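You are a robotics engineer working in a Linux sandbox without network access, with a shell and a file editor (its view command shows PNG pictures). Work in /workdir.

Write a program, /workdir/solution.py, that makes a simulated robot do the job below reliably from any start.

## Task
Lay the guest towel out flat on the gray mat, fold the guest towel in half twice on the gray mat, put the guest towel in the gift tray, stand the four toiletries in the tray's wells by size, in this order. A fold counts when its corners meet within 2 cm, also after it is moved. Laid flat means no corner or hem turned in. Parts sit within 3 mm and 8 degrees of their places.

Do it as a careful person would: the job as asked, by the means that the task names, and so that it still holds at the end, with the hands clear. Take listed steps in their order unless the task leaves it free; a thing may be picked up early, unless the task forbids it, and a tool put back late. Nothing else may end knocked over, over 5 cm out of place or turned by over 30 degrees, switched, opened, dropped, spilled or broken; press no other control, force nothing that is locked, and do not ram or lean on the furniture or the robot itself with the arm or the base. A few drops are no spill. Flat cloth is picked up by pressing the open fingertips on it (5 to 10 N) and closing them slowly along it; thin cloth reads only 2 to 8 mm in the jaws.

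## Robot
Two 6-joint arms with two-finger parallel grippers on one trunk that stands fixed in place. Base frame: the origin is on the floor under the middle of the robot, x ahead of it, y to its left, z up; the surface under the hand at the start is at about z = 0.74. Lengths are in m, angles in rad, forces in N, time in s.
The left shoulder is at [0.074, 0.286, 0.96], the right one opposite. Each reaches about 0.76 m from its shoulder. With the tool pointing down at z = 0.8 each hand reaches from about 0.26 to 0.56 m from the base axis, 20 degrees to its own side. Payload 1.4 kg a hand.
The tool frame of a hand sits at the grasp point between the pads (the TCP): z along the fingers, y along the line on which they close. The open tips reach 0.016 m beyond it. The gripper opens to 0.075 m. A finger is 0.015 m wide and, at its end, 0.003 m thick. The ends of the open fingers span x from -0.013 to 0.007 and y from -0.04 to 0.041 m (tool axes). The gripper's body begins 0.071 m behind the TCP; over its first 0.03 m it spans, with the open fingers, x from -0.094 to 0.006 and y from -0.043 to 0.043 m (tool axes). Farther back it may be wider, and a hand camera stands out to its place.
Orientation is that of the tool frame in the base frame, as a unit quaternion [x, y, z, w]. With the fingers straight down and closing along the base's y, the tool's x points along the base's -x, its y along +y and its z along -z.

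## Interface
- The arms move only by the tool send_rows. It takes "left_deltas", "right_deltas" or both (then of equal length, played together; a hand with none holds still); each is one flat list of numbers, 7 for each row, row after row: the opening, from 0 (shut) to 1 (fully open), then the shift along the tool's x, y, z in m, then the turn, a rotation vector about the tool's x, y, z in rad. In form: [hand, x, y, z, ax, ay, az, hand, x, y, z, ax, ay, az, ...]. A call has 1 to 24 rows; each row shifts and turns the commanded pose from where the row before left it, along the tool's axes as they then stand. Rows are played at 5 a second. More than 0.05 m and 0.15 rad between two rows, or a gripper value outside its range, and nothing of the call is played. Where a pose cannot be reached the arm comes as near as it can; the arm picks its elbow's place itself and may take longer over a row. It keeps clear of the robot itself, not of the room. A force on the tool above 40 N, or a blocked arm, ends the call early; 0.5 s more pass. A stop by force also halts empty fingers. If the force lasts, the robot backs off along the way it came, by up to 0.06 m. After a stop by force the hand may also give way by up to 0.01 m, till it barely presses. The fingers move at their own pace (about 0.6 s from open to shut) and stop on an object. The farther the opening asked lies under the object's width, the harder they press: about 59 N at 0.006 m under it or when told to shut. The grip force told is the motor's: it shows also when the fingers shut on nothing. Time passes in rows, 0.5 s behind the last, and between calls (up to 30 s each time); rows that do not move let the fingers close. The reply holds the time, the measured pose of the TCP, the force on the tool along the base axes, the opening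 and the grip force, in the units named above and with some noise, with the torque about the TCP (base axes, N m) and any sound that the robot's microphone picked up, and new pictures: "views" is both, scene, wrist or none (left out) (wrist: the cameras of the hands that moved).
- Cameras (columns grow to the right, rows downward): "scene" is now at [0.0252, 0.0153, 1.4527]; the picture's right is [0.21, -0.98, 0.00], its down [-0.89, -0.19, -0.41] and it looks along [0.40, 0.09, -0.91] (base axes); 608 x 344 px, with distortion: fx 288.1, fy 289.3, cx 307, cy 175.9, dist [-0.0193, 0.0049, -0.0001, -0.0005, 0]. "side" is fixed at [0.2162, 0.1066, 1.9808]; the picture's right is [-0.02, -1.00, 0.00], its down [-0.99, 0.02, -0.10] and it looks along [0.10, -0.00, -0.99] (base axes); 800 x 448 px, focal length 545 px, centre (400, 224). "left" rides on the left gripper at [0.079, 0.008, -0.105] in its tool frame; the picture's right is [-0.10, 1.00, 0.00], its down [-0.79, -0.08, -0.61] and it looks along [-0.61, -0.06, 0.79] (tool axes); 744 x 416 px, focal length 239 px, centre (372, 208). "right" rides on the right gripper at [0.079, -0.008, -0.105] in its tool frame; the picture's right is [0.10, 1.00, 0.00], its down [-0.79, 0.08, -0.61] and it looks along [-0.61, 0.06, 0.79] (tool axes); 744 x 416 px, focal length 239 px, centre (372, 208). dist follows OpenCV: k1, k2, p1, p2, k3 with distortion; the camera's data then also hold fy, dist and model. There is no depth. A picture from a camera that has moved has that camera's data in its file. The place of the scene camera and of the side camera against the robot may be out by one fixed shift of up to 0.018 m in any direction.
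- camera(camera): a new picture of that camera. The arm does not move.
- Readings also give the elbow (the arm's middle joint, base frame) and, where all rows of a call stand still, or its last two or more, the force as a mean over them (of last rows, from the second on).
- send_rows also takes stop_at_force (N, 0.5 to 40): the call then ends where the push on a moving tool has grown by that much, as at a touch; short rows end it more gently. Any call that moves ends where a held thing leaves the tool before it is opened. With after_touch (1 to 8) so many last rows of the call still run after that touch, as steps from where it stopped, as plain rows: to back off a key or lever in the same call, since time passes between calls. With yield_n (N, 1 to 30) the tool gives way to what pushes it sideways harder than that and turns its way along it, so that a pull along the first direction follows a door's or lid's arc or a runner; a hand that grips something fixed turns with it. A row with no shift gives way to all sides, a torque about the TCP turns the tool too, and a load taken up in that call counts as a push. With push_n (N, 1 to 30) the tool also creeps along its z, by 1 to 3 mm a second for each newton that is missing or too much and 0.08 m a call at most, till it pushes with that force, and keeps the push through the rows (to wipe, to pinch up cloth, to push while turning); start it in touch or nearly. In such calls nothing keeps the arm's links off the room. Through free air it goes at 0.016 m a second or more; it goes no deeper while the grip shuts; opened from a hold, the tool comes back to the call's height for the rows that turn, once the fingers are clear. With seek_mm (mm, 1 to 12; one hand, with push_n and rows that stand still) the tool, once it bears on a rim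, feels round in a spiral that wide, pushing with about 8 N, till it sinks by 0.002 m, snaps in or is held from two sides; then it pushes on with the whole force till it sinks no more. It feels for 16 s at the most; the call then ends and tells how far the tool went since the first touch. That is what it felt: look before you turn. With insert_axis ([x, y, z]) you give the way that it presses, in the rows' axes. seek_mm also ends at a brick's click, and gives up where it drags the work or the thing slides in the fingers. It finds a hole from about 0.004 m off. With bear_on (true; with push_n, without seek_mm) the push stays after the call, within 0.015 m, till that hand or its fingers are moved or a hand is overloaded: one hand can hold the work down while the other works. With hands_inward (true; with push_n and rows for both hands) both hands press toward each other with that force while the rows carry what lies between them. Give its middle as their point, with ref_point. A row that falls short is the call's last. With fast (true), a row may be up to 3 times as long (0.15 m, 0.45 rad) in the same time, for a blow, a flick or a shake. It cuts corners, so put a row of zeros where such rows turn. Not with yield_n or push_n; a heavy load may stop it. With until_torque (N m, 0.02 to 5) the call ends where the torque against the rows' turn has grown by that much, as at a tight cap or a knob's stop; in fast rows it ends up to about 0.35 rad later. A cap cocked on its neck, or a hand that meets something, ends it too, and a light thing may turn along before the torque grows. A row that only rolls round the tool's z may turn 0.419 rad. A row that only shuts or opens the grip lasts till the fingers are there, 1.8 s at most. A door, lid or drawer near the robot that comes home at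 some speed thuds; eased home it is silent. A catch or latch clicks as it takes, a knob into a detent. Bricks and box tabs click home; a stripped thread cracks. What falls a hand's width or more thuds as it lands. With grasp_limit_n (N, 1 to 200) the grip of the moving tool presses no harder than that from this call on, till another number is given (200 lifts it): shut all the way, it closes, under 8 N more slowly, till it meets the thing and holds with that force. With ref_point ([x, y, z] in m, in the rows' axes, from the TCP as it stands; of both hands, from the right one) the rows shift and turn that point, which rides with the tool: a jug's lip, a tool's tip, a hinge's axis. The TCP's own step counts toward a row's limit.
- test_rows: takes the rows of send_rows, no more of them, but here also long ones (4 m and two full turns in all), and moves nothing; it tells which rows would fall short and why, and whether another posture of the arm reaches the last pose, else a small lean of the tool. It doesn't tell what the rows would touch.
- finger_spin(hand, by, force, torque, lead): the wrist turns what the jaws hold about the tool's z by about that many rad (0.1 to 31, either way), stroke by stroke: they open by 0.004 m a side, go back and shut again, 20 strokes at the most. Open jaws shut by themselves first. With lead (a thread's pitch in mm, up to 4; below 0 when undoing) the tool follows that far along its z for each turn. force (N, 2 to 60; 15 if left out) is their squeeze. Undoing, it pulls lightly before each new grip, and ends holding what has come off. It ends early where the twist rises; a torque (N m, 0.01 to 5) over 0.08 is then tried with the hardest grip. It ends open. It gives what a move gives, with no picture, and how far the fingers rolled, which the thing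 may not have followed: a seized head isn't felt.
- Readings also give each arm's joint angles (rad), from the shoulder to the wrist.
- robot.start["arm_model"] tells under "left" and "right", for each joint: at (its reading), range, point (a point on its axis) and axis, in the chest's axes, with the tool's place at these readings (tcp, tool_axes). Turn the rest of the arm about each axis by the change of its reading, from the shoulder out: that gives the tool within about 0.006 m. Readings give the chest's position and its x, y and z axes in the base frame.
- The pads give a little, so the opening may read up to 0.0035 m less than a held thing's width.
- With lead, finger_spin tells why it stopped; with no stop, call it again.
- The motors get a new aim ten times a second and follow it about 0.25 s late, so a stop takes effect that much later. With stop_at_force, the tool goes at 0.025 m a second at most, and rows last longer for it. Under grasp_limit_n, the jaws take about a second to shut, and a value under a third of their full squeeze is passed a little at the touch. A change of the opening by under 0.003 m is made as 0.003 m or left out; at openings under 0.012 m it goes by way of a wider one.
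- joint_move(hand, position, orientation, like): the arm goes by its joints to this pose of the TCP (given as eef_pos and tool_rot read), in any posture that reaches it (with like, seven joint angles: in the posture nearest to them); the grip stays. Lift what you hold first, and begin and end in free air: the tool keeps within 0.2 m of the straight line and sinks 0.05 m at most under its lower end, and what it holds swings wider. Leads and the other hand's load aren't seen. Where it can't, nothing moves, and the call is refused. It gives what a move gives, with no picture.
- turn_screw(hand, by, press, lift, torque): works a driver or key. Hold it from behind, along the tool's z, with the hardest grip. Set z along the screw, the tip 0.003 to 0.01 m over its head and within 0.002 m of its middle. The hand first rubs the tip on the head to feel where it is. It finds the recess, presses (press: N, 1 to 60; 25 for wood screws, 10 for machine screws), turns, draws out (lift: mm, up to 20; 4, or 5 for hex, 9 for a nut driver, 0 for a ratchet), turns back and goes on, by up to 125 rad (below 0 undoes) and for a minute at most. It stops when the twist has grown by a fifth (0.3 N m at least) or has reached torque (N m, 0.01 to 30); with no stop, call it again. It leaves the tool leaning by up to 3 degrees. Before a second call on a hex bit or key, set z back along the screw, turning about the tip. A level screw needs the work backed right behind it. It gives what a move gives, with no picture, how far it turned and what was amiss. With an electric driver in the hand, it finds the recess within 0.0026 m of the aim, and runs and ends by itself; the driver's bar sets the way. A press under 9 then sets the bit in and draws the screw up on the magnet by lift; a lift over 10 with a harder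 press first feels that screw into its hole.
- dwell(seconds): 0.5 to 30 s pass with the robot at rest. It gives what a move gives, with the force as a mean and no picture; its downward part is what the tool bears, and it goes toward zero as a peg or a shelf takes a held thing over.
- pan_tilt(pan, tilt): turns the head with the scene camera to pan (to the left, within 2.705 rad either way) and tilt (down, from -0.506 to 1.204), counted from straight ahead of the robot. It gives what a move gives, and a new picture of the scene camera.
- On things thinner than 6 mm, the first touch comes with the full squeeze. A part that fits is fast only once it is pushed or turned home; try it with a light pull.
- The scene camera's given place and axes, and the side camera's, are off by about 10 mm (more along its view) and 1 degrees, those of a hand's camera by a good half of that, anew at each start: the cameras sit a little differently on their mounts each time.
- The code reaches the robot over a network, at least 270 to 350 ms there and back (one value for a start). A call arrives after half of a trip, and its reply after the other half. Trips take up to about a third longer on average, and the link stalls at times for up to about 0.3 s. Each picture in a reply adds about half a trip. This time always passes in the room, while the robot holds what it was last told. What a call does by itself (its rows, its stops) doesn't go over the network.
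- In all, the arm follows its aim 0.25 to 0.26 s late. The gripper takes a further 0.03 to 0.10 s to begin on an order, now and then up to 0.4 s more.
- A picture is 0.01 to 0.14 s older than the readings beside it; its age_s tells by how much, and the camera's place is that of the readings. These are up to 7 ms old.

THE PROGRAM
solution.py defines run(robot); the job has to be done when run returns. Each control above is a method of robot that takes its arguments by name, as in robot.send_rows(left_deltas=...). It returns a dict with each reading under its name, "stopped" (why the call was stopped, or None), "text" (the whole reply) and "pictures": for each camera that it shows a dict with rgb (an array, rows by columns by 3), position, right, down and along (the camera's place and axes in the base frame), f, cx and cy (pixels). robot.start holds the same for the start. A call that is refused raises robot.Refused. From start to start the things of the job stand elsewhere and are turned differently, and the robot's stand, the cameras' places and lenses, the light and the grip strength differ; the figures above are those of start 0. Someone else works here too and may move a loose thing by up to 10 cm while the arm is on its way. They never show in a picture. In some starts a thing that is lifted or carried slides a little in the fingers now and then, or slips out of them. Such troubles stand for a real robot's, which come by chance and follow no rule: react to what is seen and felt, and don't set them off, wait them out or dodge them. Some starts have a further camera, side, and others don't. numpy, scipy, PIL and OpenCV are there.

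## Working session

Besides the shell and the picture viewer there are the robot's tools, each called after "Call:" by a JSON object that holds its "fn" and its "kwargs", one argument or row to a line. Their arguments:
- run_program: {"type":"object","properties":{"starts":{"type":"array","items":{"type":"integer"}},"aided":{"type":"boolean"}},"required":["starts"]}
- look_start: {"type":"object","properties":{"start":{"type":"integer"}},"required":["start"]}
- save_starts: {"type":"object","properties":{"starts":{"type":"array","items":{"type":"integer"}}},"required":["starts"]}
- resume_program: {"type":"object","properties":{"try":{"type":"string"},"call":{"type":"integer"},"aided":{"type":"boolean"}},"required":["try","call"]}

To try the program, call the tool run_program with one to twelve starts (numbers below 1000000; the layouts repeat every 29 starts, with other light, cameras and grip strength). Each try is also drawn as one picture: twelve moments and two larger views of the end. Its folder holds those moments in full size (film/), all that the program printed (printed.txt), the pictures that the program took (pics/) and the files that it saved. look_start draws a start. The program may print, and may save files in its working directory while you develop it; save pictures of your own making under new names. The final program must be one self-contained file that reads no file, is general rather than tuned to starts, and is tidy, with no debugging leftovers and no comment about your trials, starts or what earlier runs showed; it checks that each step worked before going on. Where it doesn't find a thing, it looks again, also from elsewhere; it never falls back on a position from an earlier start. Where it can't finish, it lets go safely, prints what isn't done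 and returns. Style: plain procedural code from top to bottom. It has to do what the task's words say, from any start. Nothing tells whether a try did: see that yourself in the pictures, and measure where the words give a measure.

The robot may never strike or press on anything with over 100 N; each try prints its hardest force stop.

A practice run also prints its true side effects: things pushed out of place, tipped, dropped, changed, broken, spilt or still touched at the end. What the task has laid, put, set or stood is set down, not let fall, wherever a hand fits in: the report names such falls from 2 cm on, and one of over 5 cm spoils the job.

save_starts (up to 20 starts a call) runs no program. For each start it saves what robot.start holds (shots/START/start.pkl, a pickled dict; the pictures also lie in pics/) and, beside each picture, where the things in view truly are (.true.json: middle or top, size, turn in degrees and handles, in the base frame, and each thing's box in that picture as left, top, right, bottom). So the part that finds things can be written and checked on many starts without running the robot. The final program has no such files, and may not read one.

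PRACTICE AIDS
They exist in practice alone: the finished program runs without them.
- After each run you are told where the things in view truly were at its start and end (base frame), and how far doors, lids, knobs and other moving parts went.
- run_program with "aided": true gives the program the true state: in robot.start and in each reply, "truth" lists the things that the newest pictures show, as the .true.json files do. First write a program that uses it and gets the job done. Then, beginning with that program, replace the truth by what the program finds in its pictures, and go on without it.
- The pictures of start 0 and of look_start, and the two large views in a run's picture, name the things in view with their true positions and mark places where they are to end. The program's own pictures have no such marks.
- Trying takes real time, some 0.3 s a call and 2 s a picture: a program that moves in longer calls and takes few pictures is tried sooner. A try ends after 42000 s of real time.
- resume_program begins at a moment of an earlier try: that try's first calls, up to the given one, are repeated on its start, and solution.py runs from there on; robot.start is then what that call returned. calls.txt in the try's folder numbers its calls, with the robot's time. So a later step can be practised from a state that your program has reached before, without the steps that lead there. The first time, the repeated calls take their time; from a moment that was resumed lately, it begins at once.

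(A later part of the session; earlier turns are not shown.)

```bash
cd /workdir && cat src/i_fold.py src/l_main.py src/dev.py src/x16.py
```

```text
# ---------------------------------------------------------------- folding

POISE, HANG = 0.028, 0.14


def laid_on(corner, target, inward, outward, side, inset, flap, layers, floor):
    """A grip as it lays its corner on a target near the corner below; so much cloth unrolls from the fingers."""
    end = landing(target - outward * inset, inward, side, flap, layers, floor)
    return {**end, "corner": corner, "outward": outward}


def turned_over(grip, corner, outward, inset, flap):
    """The grip as it lays its edge, turned over, on a corner that lies below."""
    end = laid_on(corner, corner, -grip["inward"], outward, -grip["side"], inset, flap, grip["layers"], MAT_TOP + LAYER * grip["layers"])
    return {**end, "tilt": grip["tilt"], "jaw": grip["jaw"] + 0.015}


def follow_edge(hand, end):
    """Shift an edge's place with the hem below it, as the slanted hand's camera has just seen that."""
    corner = edge_near(seen(hand), end["corner"], -end["inward"], end["outward"], MAT_TOP + 0.003)
    log("edge", end["corner"], corner, fingertip(hand))
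    tw("hover")
    if corner is not None:
        end.update(spot=end["spot"] + corner - end["corner"], corner=corner)


def follow_corners(ends, limit):
    """Shift the edges' places with the corners below them, as the hand cameras have just seen these."""
    for hand, end in ends.items():
        level = end["floor"] + 0.5 * (end["floor"] - ground(end["spot"])) - 0.002
        corner = corner_near(seen(hand), end["corner"], -end["inward"], end["outward"], level)
        log("far", hand, end["corner"], corner, (fingertip(hand)[:2] - (end["corner"] if corner is None else corner)) @ end["inward"], fingertip(hand)[2] - MAT_TOP)
        if corner is not None and length(corner - end["corner"]) < limit:
            end.update(spot=end["spot"] + corner - end["corner"], corner=corner)
    tw("hover")


def lay_on(ends, stops, brush, first=0.05, rounds=3):
    """Line the held edges up with the corners below while the layers still slide on each other, then set them straight down."""
    follow_corners(ends, first)
    for hand, end in ends.items():
        fit_turn(hand, end)
    for stop in stops:
        if not carry({h: [hover(end, *stop)] * 3 for h, end in ends.items()}, 0.015, "wrist"):
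            return False
        follow_corners(ends, 0.018)
    move({h: [clamp_step(end, 0.0, UP * POISE, 3)] for h, end in ends.items()})
    for k in range(rounds):
        goals = {h: clamp_step(end, 0.0, UP * POISE)[:2] for h, end in ends.items()}
        off = {h: goal for h, goal in goals.items() if not k or length(goal[0] - measured(h)[0]) > 0.003}
        if not off or not correct(off, "wrist"):
            break
        follow_corners({h: ends[h] for h in off}, 0.018)
    set_down(ends, POISE, brush)
    return True


def first_fold(rim):
    """Lift the near hem, which draws the far one within reach, and lay it on that."""
    near_left, near_right, far_right, far_left = corners_of(rim)
    along = unit(near_left - near_right)
    ahead, grips, ends = -left_of(along), {}, {}

    def track_of(grip):
        return [hover(grip, *stop) for stop in ((0.0, 0.03, 0.3), (-0.02, 0.15, 0.2), (0.0, 0.11, 0.0), (0.04, 0.075, -0.3))]
    for hand, corner in (("right", near_right), ("left", near_left)):
        grips[hand] = clamp(corner - SIDE[hand] * along * V["inset"], ahead, -1, play=0.15)
        steady_tilt(hand, grips[hand], track_of)
    if not take(grips, rim) or not carry({h: track_of(grip) + track_of(grip)[-1:] for h, grip in grips.items()}, 0.025, "wrist"):
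        return False
    for hand, grip in grips.items():
        outward = SIDE[hand] * along
        ends[hand] = turned_over(grip, grip["spot"] + ahead * 0.135 + outward * V["inset"], outward, V["inset"] - 0.003 - SIDE[hand] * V["pre"][hand], V["flap1"][hand])
    return lay_on(ends, ((0.034, 0.042, 0.3), (0.006, 0.058, 0.1)), 0.035)


def slant_for(hand, end, height, slope, most, jaw):
    """The largest cant with which a hand can set an edge down and slip out from under it."""
    cants = np.arange(most, 0.25, -0.05)
    tip, (yaw, _, tilt) = hover(end, 0.0, height, 0.0)
    axes = grip_axes(np.column_stack([np.full(len(cants), yaw), end["side"] * cants, np.full(len(cants), tilt)]))
    lack = sum(shortfall(hand, tip + at(-end["inward"], slope) * out, axes, jaw) for out in (0.0, 0.5 * end["depth"], end["depth"] + 0.025))
    return cants[lack.argmin()]


def second_fold(rim):
    """Lay the strip's left end on its right one. The fingers roll over with it, so that its two layers stay together."""
    _, near_moves, moves, stays = corners_of(rim)[[1, 0, 3, 2]]
    along = unit(stays - moves)
    grip = clamp(moves + unit(near_moves - moves) * V["from2"], along, -1, V["depth2"], 2, play=0.15)
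    flap = V["depth2"] - 0.01
    radius, high = (length(stays - moves) - grip["depth"] - flap) / 2, LONG / 2 - grip["depth"] + V["high2"]

    def track_of(grip):
        arc = ((0.7, 0.4), (1.1, 0.2), (1.5, 0.0), (1.85, -0.2), (2.15, -0.35))
        return [hover(grip, 0.012, 0.035, 0.5)] + [hover(grip, radius * (1 - np.cos(a)), high * np.sin(a), cant) for a, cant in arc]
    log("fold2", steady_tilt("left", grip, track_of))
    track = track_of(grip)
    if not take({"left": grip}, rim, V["squeeze"]) or not carry({"left": track + track[-1:]}, 0.025, "wrist"):
        return False
    end = turned_over(grip, stays, left_of(along), V["from2"] - 0.003 - V["across2"], flap + V["short2"])
    follow_corners({"left": end}, 0.08)
    end["turn"] = np.array([grip["turn"][0], grip["turn"][1], 0.0])
    cant = slant_for("left", end, 0.016, 0.15, V["cant2"], V["jaw2"])
    if not carry({"left": [hover(end, 0.025, 0.075, 0.45)] * 2}, 0.015, "wrist"):
        return False
    follow_corners({"left": end}, 0.03)
    if not carry({"left": [hover(end, 0.004, 0.045, cant)] * 2}, 0.015, "wrist"):
        return False
    follow_edge("left", end)
    cant = slant_for("left", end, 0.016, 0.15, cant, V["jaw2"])
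    move({"left": [air_step("left", *hover(end, 0.0, 0.027, cant), rows=3)]})
    for k in range(3):
        goal = air_step("left", *hover(end, 0.0, 0.027, cant))[:2]
        if k and length(goal[0] - measured("left")[0]) < 0.003 or not correct({"left": goal}, "wrist"):
            break
        follow_edge("left", end)
    tw("held2")
    slip_out("left", end, 0.011, 0.15)
    return True


def open_second(rim, pose, half):
    """Turn the folded towel's upper half back, so that it lies as a strip again."""
    inward = -ray(pose[2])
    grip = clamp(from_frame(half - [0, 0.027], pose), inward, 1, 0.045, 1, 0.15, MAT_TOP + 3 * LAYER)
    grip["rise"] = V["rise4"]
    end = landing(from_frame(half - [LONG + 0.015, 0.027], pose), -inward, -1, 0.035, 2)

    def track_of(grip):
        return [hover(grip, *stop) for stop in ((0.01, 0.03, 0.5), (0.05, 0.09, 0.3), (0.14, 0.125, 0.0), (0.23, 0.09, -0.3))]
    steady_tilt("left", grip, track_of)
    fit_turn("left", end)
    if not take({"left": grip}, rim, 12) or not carry({"left": track_of(grip) + [hover(end, 0.0, 0.04, 0.3)]}, 0.025):
        return False
    poise({"left": end})
    set_down({"left": end}, 0.012, 0.03)
    return True


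def packet_grip(pose, half, side, floor):
    """A grip near the folded towel's corners; its frame's x runs to its open end, and the corners lie to the left."""
    askew, from_end, from_hem, jaw = V["how"][:4]
    return {**nip(from_frame(half - [from_end, from_hem], pose), -ray(pose[2] + askew), side, jaw, floor), "pose": pose}


def laying_packet(end):
    """The track that brushes the hanging packet down, and then its flap the other way."""
    short = end["jaw"] / 2 - 0.01
    stops = [(HANG + 0.02, HANG + 0.04, 0.0), (HANG - 0.015, HANG, 0.0), (HANG - 0.065, HANG - 0.045, -0.1),
             (short, 0.055, -V["how"][5]), (short, 0.035, -V["how"][5]), (short + V["how"][4], 0.022, 0.0)]
    return [hover(end, *stop) for stop in stops]


def strain(hand, grip):
    """What a grip on all layers costs a hand: it holds them best upright, within easy reach."""
    out = grip["spot"] - arm_base(hand)
    return fit_turn(hand, grip) + 3 * abs(grip["turn"][1]) + 3 * max(length(out) - 0.42, 0) + 0.1 * abs(wrap(grip["yaw"] - heading(out)))


def plan_carry(pose, half, goals, floor):
    """The cheapest way to take the folded towel from a pose to one of the goals: its cost, the hand, and the two grips."""
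    plans = []
    for hand in V["hands"]:
        for side in (1, -1):
            grip = packet_grip(pose, half, side, ground(pose[:2]))
            cost = strain(hand, grip)
            for goal in goals if cost < 10 else []:
                end = packet_grip(goal, half, side, floor)
                plans.append((cost + steady_tilt(hand, end, laying_packet) + strain(hand, end), hand, grip, end))
    return min(plans, key=lambda plan: plan[0], default=(np.inf, None, None, None))


def tray_poses(half):
    """The two ways in which the folded towel can lie in the tray's compartment, with the spare length at its open end."""
    lies = state["tray"][2] + np.array([0.5, -0.5]) * np.pi
    return [np.append(from_frame(COMPARTMENT, state["tray"]) - ray(lie) * np.clip(0.107 - half[0], 0, 0.015), lie) for lie in lies]


def handy_pose(pose, half):
    """A pose on the mat to which the folded towel can be carried, and from which it goes best into the tray."""
    options = []
    for hand in HANDS:
        for side in (1, -1):
            ends = [packet_grip(goal, half, side, FLOOR) for goal in tray_poses(half)]
            options.append((min(strain(hand, end) for end in ends), hand, side))
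    _, hand, side = min(options)
    log("tray hands", options)
    options = []
    for turned in -np.array([0.5, 0.65, 0.8, 0.95]) * np.pi:
        for spot in plan_grid(0.04, (0.09, -0.14), (0.18, 0.15)).reshape(-1, 2):
            goal = np.append(from_frame(spot, state["place"]), state["place"][2] + turned)
            corners = from_frame(box_points([*-half, 0], [*half, 0], (5, 5, 1))[:, :2], goal)
            if room_around(corners).min() > 0.035 and box_distance(in_frame(corners, state["mat"]), MAT).max() < -0.01:
                grip = packet_grip(goal, half, side, MAT_TOP)
                stretch = max(length(grip["spot"] - arm_base(h)) for h in (hand, "left"))
                options.append((3 * max(stretch - 0.4, 0.33 - stretch, 0) + 0.1 * abs(wrap(goal[2] - pose[2])) + 0.5 * length(goal[:2] - pose[:2]), goal, grip))
    found = [(cost + strain(hand, grip), goal) for cost, goal, grip in sorted(options, key=lambda option: option[0])[:12]]
    log("handy", [(round(float(c), 2), g) for c, g in found[:4]])
    return min(found, key=lambda option: option[0], default=(0, pose))[1]


def carry_packet(rim, hand, grip, end):
    """Hang the folded towel up by a ridge near its corners, lay it down as the end grip tells, and press the ridge out."""
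    log("carry", hand, grip["side"], grip["turn"], end["turn"], end["pose"])
    if not take({hand: grip}, rim, V["how"][6]):
        return False
    tw("nipped")
    track = laying_packet(end)
    top, wish = track[0]
    passed = np.linspace(grip["spot"] + grip["inward"] * 0.8 * HANG, top[:2], 20)
    under = [solid[3] for solid in state["solids"].values() if box_distance(in_frame(passed, solid[0]), solid[1]).min() < 0.13]
    high = max(max(under + [MAT_TOP]) + HANG + 0.06, top[2])
    stops = (0.0, 0.04, 0.0), (0.2 * HANG, 0.7 * HANG, 0.0), (0.55 * HANG, HANG + 0.02, 0.0), (0.65 * HANG, high - grip["floor"], 0.0)
    if not carry({hand: [hover(grip, *stop) for stop in stops]}, 0.03):
        return False
    first = aimed_angles(hand)
    places = sweep(hand, aimed_tip(hand), at(top, high), 4)
    if not carry({hand: [(place, first + (unwound(hand, top, wish) - first) * k / 4) for k, place in enumerate(places)]}, 0.04):
        return False
    if not carry({hand: track[:1] * 4}, 0.03, DEV_BOTH):
        return False
    tw("over4")
    if not carry({hand: track[:-2]}, 0.022):
        return False
    settle({hand: air_step(hand, *track[-3])[:2]}, 0.004, 1)
    move({hand: [air_step(hand, *stop, rows=4) for stop in track[-2:]]})
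    press(hand, 6.5, 10)
    if state.get("fine"): look(hand); state["robot"].note(state["reply"].get("truth")); tw("landed")
    ahead = at(-end["inward"] * (end["jaw"] / 2 - 0.01 + V["how"][4]), 0.0)
    p = state["aim"][hand][0]
    move({hand: [step(p + ahead * 0.4, jaw=grip_width(hand) + 0.004, rows=4), step(p + ahead, jaw=end["jaw"], rows=7), step(rows=2)]}, push_n=6.5)
    lift_off(hand)
    return True


# ---------------------------------------------------------------- the job

def look_around():
    """Learn how the robot stands, and where mat, tray, board and toiletries are; returns whether all of them showed."""
    if not any(survey() and state["tray"] is not None for _ in range(3)):
        return False
    note_tray(state["tray"])
    for view in other_views():
        board = find_board(view, state["tray"])
        if board is not None:
            state["solids"]["board"] = board, BOARD_HALF, 0.0, BOARD_TOP
            break
    take_stock(set())
    return True

# ---- DEV
import os, pickle, time as _time
np.set_printoptions(precision=4,suppress=True,linewidth=200)
def startno(): return int(os.getcwd().split('start')[-1].split('_')[0])
def log(*a):
    with open('log.txt','a') as f: print(f"[{state['reply']['time_s']:.0f}]" if state else '',*a,file=f)
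class Spy:
    def __init__(s,robot):
        os.makedirs('pics',exist_ok=True); s.r=robot; s.start=robot.start; s.Refused=robot.Refused; s.seen=set(os.listdir('pics')); s.n=0; s.t0=_time.time(); s.truth=robot.start.get('truth'); s.known={}; s.note(s.truth)
        s.rec('start',{},robot.start,sorted(f for f in s.seen if f.endswith('png')))
    def note(s,t):
        for th in (t if isinstance(t,list) else t['things']) if t else []:
            if 'centre' in th: s.known[th['name']]=th
    def rec(s,name,kw,r,files):
        d={k:v for k,v in r.items() if k!='pictures'}
        d['pictures']={c:{k:v for k,v in p.items() if k!='rgb'} for c,p in (r.get('pictures') or {}).items()}
        with open('trace.pkl','ab') as f: pickle.dump(dict(n=s.n,call=name,kw=kw,reply=d,files=files,real=_time.time()-s.t0,aim=dict(state.get('aim',{})),mount=dict(state.get('mount',{})),st={k:state.get(k) for k in ('error','head','cast','mat','mount','tray','solids','things')}),f)
    def __getattr__(s,name):
        fn=getattr(s.r,name)
        def call(**kw):
            r=fn(**kw); s.n+=1
            now=set(os.listdir('pics')); files=sorted(f for f in now-s.seen if f.endswith('png')); s.seen=now
            s.rec(name,kw,r,files)
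            if r.get('truth'): s.truth=r['truth']; s.note(s.truth)
            hs=[h for h in HANDS if h+'_deltas' in kw]
            with open('log.txt','a') as f:
                print(f"  #{s.n} t={r.get('time_s')} real={_time.time()-s.t0:.0f} {name}",{k:(len(v)//7 if 'deltas' in k else v) for k,v in kw.items()},
                  *[f"{h[0]} {r[h+'_eef_pos']} F{r[h+'_ft_force']} w{r[h+'_grip_width']} g{r[h+'_finger_force']}" for h in hs if h+'_eef_pos' in r],(r.get('stopped') or '')[:90],['NOTE '+l[:170] for l in r['text'].split('\n') if 'out of reach' in l or 'leant' in l or 'sound' in l or 'thud' in l] or '',files,file=f)
            return r
        return call
def true_thing(name): return state['robot'].known.get(name)
def tw(tag=''):
    T=true_thing('guest towel')
    if T is None: log(tag,'no towel'); return state.get('T')
    c=np.array(T['own_corners']); state['T']=c
    log(tag,'TOWEL',c.tolist(),'open',T['lies_open'],'top',T['top_z'],'edges',np.round(np.linalg.norm(c-np.roll(c,-1,0),axis=1),3),'diag',np.round(np.linalg.norm(c[:2]-c[2:],axis=1),3))
    return c
def truth_solids():
    t,b=true_thing('gift tray'),true_thing('black prep board')
    if t: state['tray']=np.array([*t['centre'][:2],np.radians(t['yaw'])]); state['solids'].update(tray_solids(state['tray']))
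    state['solids']['board']=(np.array([*b['centre'][:2],np.radians(b['yaw']+90)]) if b else state['mat']+[-0.01,-0.28,0],BOARD_HALF,0,BOARD_TOP)
    for k in ['hand cream pot','bath salts tube','rose oil vial','balm stick']:
        t=true_thing(k)
        if t: state['solids'][k]=(np.array([*t['centre'][:2],0]),np.zeros(2),max(t['size'][:2])/2,t['foot_top_z'][1])
def next_job():
    import json,fcntl
    with open('/workdir/tmp/queue.json','r+') as f:
        fcntl.flock(f,fcntl.LOCK_EX); q=json.load(f); job=q.pop(0); f.seek(0); f.truncate(); json.dump(q,f)
    return job
def restore(run):
    t=state['reply']['time_s']; tr=[]
    with open(f'/workdir/runs/{run}/trace.pkl','rb') as f:
        while True:
            try: tr.append(pickle.load(f))
            except EOFError: break
    k=min(range(len(tr)-1),key=lambda k:abs((tr[k]['reply'].get('time_s') or -9)-t))
    state.update({a:b for a,b in tr[k+1]['st'].items() if b is not None}); state['aim']=tr[k+1]['aim']
    state['sent']={h:reading_for(h,*state['aim'][h]) for h in HANDS}
    state['jaw']={h:(0.0 if grip_width(h)<0.015 else min(grip_width(h),JAW)) for h in HANDS}
    for e in tr[:k+1]: state['robot'].note(e['reply'].get('truth'))
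    log('restored',run,tr[k]['n'],t,tr[k]['reply']['time_s'])
def play(legs,**k):
    return move({h:[l[h] for l in legs] for h in legs[0]},**k)
NAMES={'pot':'hand cream pot','tube':'bath salts tube','vial':'rose oil vial','balm':'balm stick'}
def off_truth(name,foot,axes):
    t=true_thing(NAMES[name])
    return 'no truth' if t is None else f"off {np.round((foot+axes[:,2]*TOILETRIES[name][4]/2-t['centre'])*1000,1)} tilt {np.degrees(np.arccos(min(axes[2,2],1))):.0f}/{t['tilt']}"
def truth_in_well(name):
    t,y=true_thing(NAMES[name]),true_thing('gift tray')
    if t is None or y is None: return 'no truth'
    return f"TRUE {np.round((t['centre'][:2]-from_frame([WELL_LINE,WELLS[name][0]],np.array([*y['centre'][:2],np.radians(y['yaw'])])))*1000,1)} z {t['foot_top_z'][0]} tilt {t['tilt']}"
def true_pair(a,b):
    if state.get('T') is None: return '??'
    return ''.join('ABCD'[d.argmin()] if d.min()<0.02 else '-' for d in [length(state['T'][:,:2]-p) for p in (a,b)])
def dev_late(): return state['reply']['time_s']>state.get('late',1e9)

DEV_VIEWS,DEV_SCENE,DEV_BOTH=None,None,'wrist'
def now(): return state['reply']['time_s']
def fake(): return 'fake' in os.getcwd()
def after(tag,z):
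    park(HANDS); rim,shown=towel_outline(z); return rim,tw(tag)
def look_packet(tag,heading_,order,tray=False):
    rim,c=after(tag,0.772 if tray else 0.757); pose,half=packet_pose(rim,heading_); log('packet',pose,half)
    return rim,pose,half,c[order][:,:2]
def peek_at(corner,angle,z,hands,tag,sign=1):
    e,h=ray(angle),sign*left_of(ray(angle)); m=corner-0.01*(e+h); used=None
    for name,a,b,up in [('top',0.02,0.02,0.16),('diag',0.06,0.06,0.13)][:1 if tag=='2' else 2]:
        opts=[(peek_pose(k,at(m+e*a+h*b,z+up+more),at(m,z)),k,more) for k in hands for more in (0,0.03) if length(m-arm_base(k))<0.68 and used in (None,k)]
        if not opts: return
        (goal,cost),k,more=min(opts,key=lambda o:o[0][1]+20*o[2]+2*length(m-arm_base(o[1])))
        log('peek',name,k,more,round(cost,2),goal[1])
        if cost<3: used=k; travel({k:goal},JAW,'wrist'); tw(name+tag)
def peek_packet(pose,half,tray,hands=HANDS):
    peek_at(from_frame(half,pose),pose[2],(FLOOR if tray else MAT_TOP)+0.014,hands,'4')
def span(c): return 0 if fake() else length(c[:,None]-c).max()
def strip_look(tag):
    rim,c=after(tag,0.749); y=np.argsort(c[:,1]); R=y[:2][np.argsort(c[y[:2],2])]; L=y[2:][np.argsort(c[y[2:],2])]; order=[L[0],L[1],R[1],R[0]][::-1]
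    return rim,([3,3,2,2] if fake() else order),fake() or max(span(c[R,:2]),span(c[L,:2]))<0.025 and length(c[L[0]]-c[R[0]])>0.34
HOWS=[(0.0,0.022,0.035,0.065,0.025,0.45,15),(0.6,0.022,0.022,0.07,0.025,0.45,15),(0.0,0.02,0.06,0.065,0.025,0.45,15),(0.3,0.025,0.028,0.06,0.008,0.45,15),(0.0,0.03,0.035,0.06,0.025,0.2,200),(0.6,0.016,0.016,0.06,0.012,0.45,200),(0.0,0.015,0.035,0.072,0.012,0.45,15)]
FOLDS=[dict(depth2=0.05,squeeze=5.5,high2=0.005),dict(depth2=0.06,squeeze=5.5,high2=0.0),dict(depth2=0.05,squeeze=12,high2=0.005),dict(depth2=0.04,squeeze=5.5,high2=-0.01)]
def run(robot):
    global V,DEV_VIEWS
    n=startno(); robot=Spy(robot); begin(robot); v=n//29%12; state['late']=1000
    V=dict(way=-1,cant2=0.95,from2=0.027,jaw2=0.026,hands=['left'],hang=0.46,thin=0.0016*(v%2),rise4=(0.003,0.005)[v//2%2],short2=0.004,
           inset=0.02,flap1=dict(left=0.040,right=0.039),across2=-0.003,end=1060)
    if fake(): survey(); truth_solids()
    else: log('survey',look_around(),state.get('mat'),state.get('tray'),true_thing('gift tray'),state['solids'].get('board'),true_thing('black prep board'))
    place=state['place']=work_place(); log('place',place); k=f=v; lies,corner='heap',None
    home=np.append(from_frame([0.085,-0.07+max(0.36-place[1],0)],place),place[2]-np.pi/2)
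    for cycle in range(4):
        try:
            glide=0.005*((v//3+cycle)%2); V.update(pre=dict(left=-glide,right=-glide))
            state['fine']=False; DEV_VIEWS=None
            if now()>V['end']-60: return
            rim=lay_flat(lies,corner); lies,corner='anyhow',None
            if rim is None: return
            log('FLAT'); log(V)
            if now()>V['end']-70: return
            if not first_fold(rim): log('MISS'); let_go(); continue
            rim,order,good=strip_look('fold1'); DEV_VIEWS='wrist'
            nl,nr,fr,fl=corners_of(rim)
            peek_at(fl,place[2],0.749,['left'],'2'); peek_at(fr,place[2],0.749,HANDS,'2',-1)
            for trial in range(2):
                nl,nr,fr,fl=corners_of(rim); shift=np.array([max(0.25-nl[0],-0.04),np.clip(0.2-fr[1],0,0.12)])
                if (v//6+cycle+trial)%2 and length(shift)>0.025 and not fake():
                    slide('left',(nl+fl)/2+unit(fr-fl)*0.06,shift); rim,order,good=strip_look('fold1')
                V.update(FOLDS[f%4]); f+=1; log(V); state['fine']=False
                done=second_fold(rim)
                if not done: log('MISS'); let_go(); break
                state['expect']=None; state['fine']=True
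                rim,pose,half,c=look_packet('fold2',place[2]-np.pi/2,order); done=span(c)<0.09
                if not done: break
                peek_packet(pose,half,False,['left'])
                stroke('left',from_frame(half-[0.12,0.028],pose),from_frame(half-[-0.005,0.028],pose),0.027)
                rim,pose,half,c=look_packet('after stroke',pose[2],order)
                if trial or cycle or span(c)<0.017 and v%2 or fake(): break
                done=open_second(rim,pose,half)
                if not done: log('MISS'); let_go(); break
                rim,order,done=strip_look('fold1')
                if not done: lies='strip'; break
            if not done: continue
            for op in range(4):
                if now()>V['end'] or span(c)>0.05: break
                V['how']=HOWS[k%7]; k+=1; log('how',V['how']); V['hands']=HANDS
                inside=ground(pose[:2])>0.75; into=op==2 and not inside
                goals,floor=(tray_poses(half),FLOOR) if into else ([home+[0,0,-0.3*V['how'][0]]],MAT_TOP)
                if inside: goals=[handy_pose(home,half),home]
                cost,hand,grip,end=plan_carry(pose,half,goals,floor); log('op',into,cost)
                if cost>1.5 and not inside:
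                    goal=handy_pose(pose,half) if into else goals[0]; state['expect']=goal; log('op slide',goal)
                    slide('left',pose[:2],goal[:2]-pose[:2],wrap(goal[2]-pose[2]))
                    rim,pose,half,c=look_packet('after slide',goal[2],order); log('lies',pose-goal)
                    cost,hand,grip,end=plan_carry(pose,half,goals,floor); log('op',into,cost)
                if cost>13: continue
                if not carry_packet(rim,hand,grip,end): log('MISS'); let_go(); end=grip
                state['expect']=end['pose']; inside=ground(end['pose'][:2])>0.75
                rim,pose,half,c=look_packet('after tray' if inside else 'after mat',end['pose'][2],order,inside); log('lies',in_frame(pose,end['pose']),wrap(pose[2]-end['pose'][2]))
                if span(c)<0.06: peek_packet(pose,half,inside)
            if now()>V['end']-90: return
            if span(c)>0.06 or ground(pose[:2])>0.75: continue
            if length(pose[:2]-home[:2])>0.05 or abs(wrap(pose[2]-home[2]))>0.25:
                state['expect']=home; slide('left',pose[:2],home[:2]-pose[:2],wrap(home[2]-pose[2])); rim,pose,half,c=look_packet('after slide',home[2],order)
            state['fine']=False; DEV_VIEWS=None
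            if (v+cycle)%3:
                log('REDO reverse')
                if open_second(rim,pose,half): lies='strip'
                else: log('MISS'); let_go()
            else:
                log('REDO hang')
                grip=clamp(from_frame(half-[0,0.02],pose),-ray(pose[2]),1,0.04,1,0.3,MAT_TOP+3*LAYER); grip['rise']=0.001
                if take({'left':grip},rim): corner=swing(grip,pose[:2],False)
                if corner is None: log('MISS'); let_go()
            if fake(): return
        except Exception:
            import traceback; log('ERROR',traceback.format_exc()); let_go(); lies,corner='anyhow',None
```

```bash
cd /workdir && sed -n 258,300p src/h_cloth.py; echo ------; sed -n '/^def packet_grip/,$p' tmp/src_029/i_fold.py; echo; cat src/e_tray.py
```

```text
    for v in np.arange(-0.15, MAT[1] - LONG / 2 - 0.02, 0.01):
        place = np.append(from_frame([near, v], mat), mat[2])
        room = room_around(from_frame(box_points([0, -LONG / 2, 0], [SHORT, LONG / 2, 0], (9, 9, 1))[:, :2], place)).min()
        if room > 0.025 and len(options) < 8:
            far = turned_over(hem_clamp(place, "right"), from_frame([SHORT / 2 + 0.022, -LONG / 2], place), -left_of(ray(mat[2])), INSET + 0.01, DEPTH)
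            cost = fit_turn("right", hem_clamp(place, "right")) + fit_turn("right", far)
            cost += fit_turn("left", clamp(from_frame([0.09, -LONG / 2], place), left_of(ray(mat[2])), 1, 0.035, 2, 0.15))
            options.append((cost - 8 * min(room, 0.045) + 2 * v, place))
    log("place", [(round(float(c), 2), round(float(p[1]), 3)) for c, p in options])
    return min(options, key=lambda option: option[0])[1] if options else None


def depths(rim, cell=0.015):
    """Places on the cloth, and how far within its rim they lie."""
    spots = plan_grid(cell, rim.min(0), rim.max(0)).reshape(-1, 2)
    within = np.array([cv2.pointPolygonTest(rim.astype(np.float32), spot, True) for spot in spots.astype(np.float32).tolist()])
    return spots[within > 0], within[within > 0]


def fetch(rim):
    """Take the towel by a ridge in its middle, lift it clear of everything and hold it over the work place."""
    spots, within = depths(rim)
    walls = clearance(at(spots, FLOOR + 0.009))
    options = []
    for spot in spots[np.argsort(-np.minimum(within, 0.035) - 2 * np.minimum(np.where(walls < 0.009, walls - 0.04, 0), 0) + 0.1 * length(spots - rim.mean(0)))[:6]]:
        for hand in HANDS:
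            for inward in ray(bearing(hand, spot) + np.array([0.5, 0.25, 0.75]) * np.pi):
                grip = nip(spot - inward * 0.025, inward, 1, 0.05, ground(spot))
                options.append((fit_turn(hand, grip) + length(spot - arm_base(hand)) + DICE.random(), hand, grip))
    _, hand, grip = min(options, key=lambda option: option[0])
    log("fetch", _, hand, grip["spot"])
    if take({hand: grip}, rim) and grip_width(hand) < 0.024:
        top, yaw = from_frame([0.14, -0.06], state["place"]), aimed_angles(hand)[0]
        stops = (grip["spot"], 0.08), (grip["spot"], 0.25), (0.8 * grip["spot"] + 0.2 * top, 0.38), (top, 0.38)
        carry({hand: [(at(xy, MAT_TOP + z), (yaw, 0.0, 3.2 * max(z - 0.11, 0))) for xy, z in stops]}, 0.03)


def corner_clamp(tip, onward, side, inset=INSET, depth=DEPTH):
    """A grip on the hem that runs on from a tip, or on the one that runs back from it."""
    along = tip["on"] if onward else tip["back"]
    grip = clamp(tip["at"] + along * inset, left_of(along) * (1 if onward else -1), side, depth, play=0.45)
    return {**grip, "inset": inset, "corner": tip["at"], "onward": onward}

------
def packet_grip(make, pose, half, side, **rest):
    """A grip on the folded towel's open end; its frame's x runs to that end, and the corners lie to the left."""
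    askew, inset, depth = V["how"][:3]
    grip = make(from_frame(half - [0, inset], pose), -ray(pose[2] + askew), side, depth, 4, play=0.1, **rest)
    if grip["kind"] == "clamp" and grip["floor"] > MAT_TOP:
        grip["jaw"] = depth + 0.008
    return {**grip, "pose": pose, "hang": (2 * half - [0, inset]) @ ray(askew) - depth - 0.01}


def laying_packet(end):
    track = laying(end, end["hang"], V["drag"])
    if end.get("cant"):
        track = track[:2] + [hover(end, end["hang"] + V["drag"] - 0.08, end["hang"] - 0.05, 0.7 * end["cant"]), hover(end, 0.0, 0.03, end["cant"])]
    return track


def strain(hand, grip):
    """What a grip on all layers costs a hand: it holds them best upright, within easy reach."""
    out = grip["spot"] - arm_base(hand)
    return fit_turn(hand, grip) + 3 * abs(grip["turn"][1]) + 3 * max(length(out) - 0.42, 0) + 0.1 * abs(wrap(grip["yaw"] - heading(out)))


def plan_carry(pose, half, goals, floor):
    """The cheapest way to take the folded towel from a pose to one of the goals: its cost, the hand, and the two grips."""
    plans = []
    for hand in V["hands"]:
        for side in (1, -1):
            grip = packet_grip(clamp, pose, half, side, floor=ground(pose[:2]))
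            cost = strain(hand, grip)
            for goal in goals if cost < 10 else []:
                end = packet_grip(landing, goal, half, side, floor=floor)
                plans.append((cost + steady_tilt(hand, end, laying_packet) + strain(hand, end), hand, grip, end))
    return min(plans, key=lambda plan: plan[0], default=(np.inf, None, None, None))


def tray_poses(half):
    """The two ways in which the folded towel can lie in the tray's compartment, with the spare length at its open end."""
    lies = state["tray"][2] + np.array([0.5, -0.5]) * np.pi
    return [np.append(from_frame(COMPARTMENT, state["tray"]) - ray(lie) * np.clip(0.107 - half[0], 0, 0.015), lie) for lie in lies]


def handy_pose(pose, half):
    """A pose on the mat to which the folded towel can be carried, and from which it goes best into the tray."""
    options = []
    for hand in HANDS:
        for side in (1, -1):
            ends = [packet_grip(landing, goal, half, side, floor=FLOOR) for goal in tray_poses(half)]
            options.append((min(strain(hand, end) for end in ends), hand, side))
    _, hand, side = min(options)
    log("tray hands", options)
    options = []
    for turned in V["way"] * np.array([0.5, 0.65, 0.8, 0.95]) * np.pi:
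        for spot in plan_grid(0.04, (0.09, -0.14), (0.18, 0.15)).reshape(-1, 2):
            goal = np.append(from_frame(spot, state["place"]), state["place"][2] + turned)
            corners = from_frame(box_points([*-half, 0], [*half, 0], (5, 5, 1))[:, :2], goal)
            if room_around(corners).min() > 0.035 and box_distance(in_frame(corners, state["mat"]), MAT).max() < -0.01:
                grip = packet_grip(clamp, goal, half, side)
                stretch = max(length(grip["spot"] - arm_base(h)) for h in (hand, "left"))
                options.append((3 * max(stretch - 0.4, 0.33 - stretch, 0) + 0.1 * abs(wrap(goal[2] - pose[2])) + 0.5 * length(goal[:2] - pose[:2]), goal, grip))
    found = [(cost + strain(hand, grip), goal) for cost, goal, grip in sorted(options, key=lambda option: option[0])[:12]]
    log("handy", [(round(float(c), 2), g) for c, g in found[:4]])
    return min(found, key=lambda option: option[0], default=(0, pose))[1]


def carry_packet(rim, hand, grip, end):
    """Hang the folded towel up by all its layers at its open end, and lay it down as the end grip tells."""
    log("carry", hand, grip["side"], grip["turn"], end["turn"], end["pose"])
    if not take({hand: grip}, rim, V["squeeze"]):
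        return False
    tw("nipped")
    if V["how"][3] == "slip":
        end["turn"][2] = 0.0
        end["cant"] = slant_for(hand, end, 0.022, 0.45, V["cant3"], V["jaw3"])
    track, hang = laying_packet(end), end["hang"]
    top, wish = track[0]
    passed = np.linspace(grip["spot"] + grip["inward"] * 0.8 * hang, top[:2], 20)
    under = [solid[3] for solid in state["solids"].values() if box_distance(in_frame(passed, solid[0]), solid[1]).min() < 0.13]
    high = max(max(under + [MAT_TOP]) + hang + 0.04, top[2])
    lift = [hover(grip, *stop) for stop in ((0.005, 0.04, 0.6), (0.25 * hang, 0.7 * hang, 0.4), (0.7 * hang, hang + 0.02, 0.2), (0.8 * hang, high - grip["floor"], 0.0))]
    if not carry({hand: lift}, 0.03):
        return False
    first = aimed_angles(hand)
    places = sweep(hand, aimed_tip(hand), at(top, high), 4)
    if not carry({hand: [(place, first + (unwound(hand, top, wish) - first) * k / 4) for k, place in enumerate(places)]}, 0.04):
        return False
    if not carry({hand: track[:1] * 4}, 0.03, DEV_BOTH):
        return False
    tw("over4")
    if not carry({hand: track}, 0.022):
        return False
    if V["how"][3] == "slip":
        settle({hand: air_step(hand, *track[-1])[:2]}, 0.004, 1)
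        slip_out(hand, end, 0.013, 0.45, V["jaw3"])
        return True
    end["kind"] = "clamp"
    move({hand: [clamp_step(end, 0.0, UP * 0.012, 3)]})
    settle({hand: clamp_step(end, 0.0, UP * 0.012)[:2]}, 0.003, 1)
    set_down({hand: end}, 0.012, V["brush3"])
    return True


# ---------------------------------------------------------------- the tray

TRAY_HALF = np.array([0.127, 0.12])
BOARD_HALF = np.array([0.165, 0.135])
WALL, BOARD_TOP, FLOOR, STRIP_TOP, RIM = 0.005, 0.75, 0.7565, 0.769, 0.774
STRIP, WELL_LINE, COMPARTMENT = 0.0507, 0.0862, np.array([-0.036, 0.0])
WELLS = {"pot": (0.0818, 0.026), "vial": (0.0199, 0.0153), "tube": (-0.0381, 0.0193), "balm": (-0.092, 0.0113)}


def tray_edges(pose, seen_from):
    """The tray's outline; its frame's x runs from the towel's compartment to the wells."""
    local = in_frame(seen_from, pose)
    count = 24 if seen_from[2] > 1.2 else 48
    rows = []
    for n in np.array([[1.0, 0, 0], [-1, 0, 0], [0, 1, 0], [0, -1, 0]]):
        t = at(left_of(n), 0.0)
        out, half = np.abs(n[:2]) @ TRAY_HALF, np.abs(t[:2]) @ TRAY_HALF
        beyond = local @ n[:2] - out
        a, b = n * out - t * half, n * out + t * half
        z = BOARD_TOP + 0.001 if beyond > 0 else RIM
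        rows.append(straight_edge(at(a, z), at(b, z), n, TRAY, beyond < 0.03 or count > 24, count))
        rows.append(straight_edge(at(a, RIM), at(b, RIM), n, LIGHT, beyond > 0.012, count))
        a, b = n * (out - WALL) - t * (half - WALL), n * (out - WALL) + t * (half - WALL)
        a[0], b[0] = min(a[0], STRIP), min(b[0], STRIP)
        shown, top = local @ n[:2] < a @ n - 0.03, STRIP_TOP if n[0] > 0 else RIM
        rows.append(straight_edge(at(a, top), at(b, top), -n, LIGHT, shown))
        rows.append(straight_edge(at(a, FLOOR), at(b, FLOOR), n, LIGHT, shown))
    for along, radius in WELLS.values():
        centre = np.array([WELL_LINE, along])
        n = at(ray(heading(centre - local) + np.linspace(-1.1, 1.1, 14)), 0.0)
        slant = length(centre - local) / (seen_from[2] - RIM)
        rows.append(edge(at(centre, STRIP_TOP) + n * radius, at(left_of(n), 0.0), -n, LIGHT, slant > 0.2))
        rows.append(edge(at(centre, FLOOR) + n * radius, at(left_of(n), 0.0), n, LIGHT, 0.2 < slant < 80 * radius)[3:-3])
    rows = np.vstack(rows)
    rows[:, :9] = (rows[:, :9].reshape(-1, 3) @ turn(UP * pose[2]).T).reshape(-1, 9)
    rows[:, :2] += pose[:2]
    return rows


def tray_solids(pose):
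    """The tray as boxes that the hands keep clear of."""
    (u, v), wall = TRAY_HALF, WALL / 2
    boxes = [((0, 0), (u, v), FLOOR), (((u + STRIP) / 2, 0), ((u - STRIP) / 2, v), STRIP_TOP)]
    for sign in (1, -1):
        boxes += [((sign * (u - wall), 0), (wall, v), RIM), ((0, sign * (v - wall)), (u, wall), RIM)]
    return {f"tray {k}": (np.append(from_frame(middle, pose), pose[2]), np.array(half), 0.0, top)
            for k, (middle, half, top) in enumerate(boxes)}


def fit_tray(view, pose, windows=(4, 3, 2), spread=(0.02, 0.02, 0.1)):
    pose, counts = fit_outlines([(lambda x: (view, tray_edges(x, view["p"])), range(3))], pose, spread, windows)
    return pose, counts[0]


def find_tray(view):
    grid = plan_grid(0.006, (0.1, -0.5), (0.85, 0.8))
    brown = sample(view["maps"][TRAY], project(view, at(grid, RIM - 0.005)))
    brown *= box_distance(in_frame(grid, state["mat"]), MAT) < 0.12

    def pattern(local):
        d = box_distance(local, TRAY_HALF)
        return [0.5 * share(d < 0) + 0.5 * share((d < 0) & (d > -0.02)) - share((d > 0) & (d < 0.02))]
    rough, score = best_match([brown], grid, pattern, 0.2, np.radians(np.arange(0, 90, 3)))
    if score < 0.4:
        return None
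    fits = [fit_tray(view, rough + [0, 0, k * np.pi / 2], (6, 4, 3, 2)) for k in range(4)]
    pose, counts = max(fits, key=lambda fit: fit[1][1] / max(fit[1][0], 1))
    return pose if counts[1] > 0.3 * counts[0] else None


def find_board(view, tray):
    """The dark board that tray and toiletries stand on; the robot's plate may hide its near side."""
    grid = plan_grid(0.005, (0.0, -0.5), (0.85, 0.8))
    light = sample(view["light"], project(view, at(grid, BOARD_TOP)))
    off_mat = box_distance(in_frame(grid, state["mat"]), MAT)
    dark = ramp(np.percentile(light[off_mat < 0], 75) - light, 0.3, 0.55) - 0.5
    dark *= (box_distance(in_frame(grid, tray), TRAY_HALF) > 0.012) & (off_mat < 0.02) & (grid[..., 0] > 0.2)

    def pattern(local):
        d = box_distance(local, BOARD_HALF)
        return [share((d < 0) & (d > -0.03)) + share(d < 0) - share((d > 0) & (d < 0.015))]
    pose, score = best_match([dark.astype(np.float32)], grid, pattern, 0.24, state["mat"][2] + np.radians(np.arange(-15, 16, 3)))
    clear = {**view, "hidden": view["maps"][TRAY] > 0.5}
    sight = (lambda x: (clear, rectangle_edges(x, BOARD_HALF, BOARD_TOP, LIGHT, 1, 40)), range(3))
    return fit_outlines([sight], pose, (0.02, 0.02, 0.05), (6, 4, 3))[0] if score > 0.1 else None
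```

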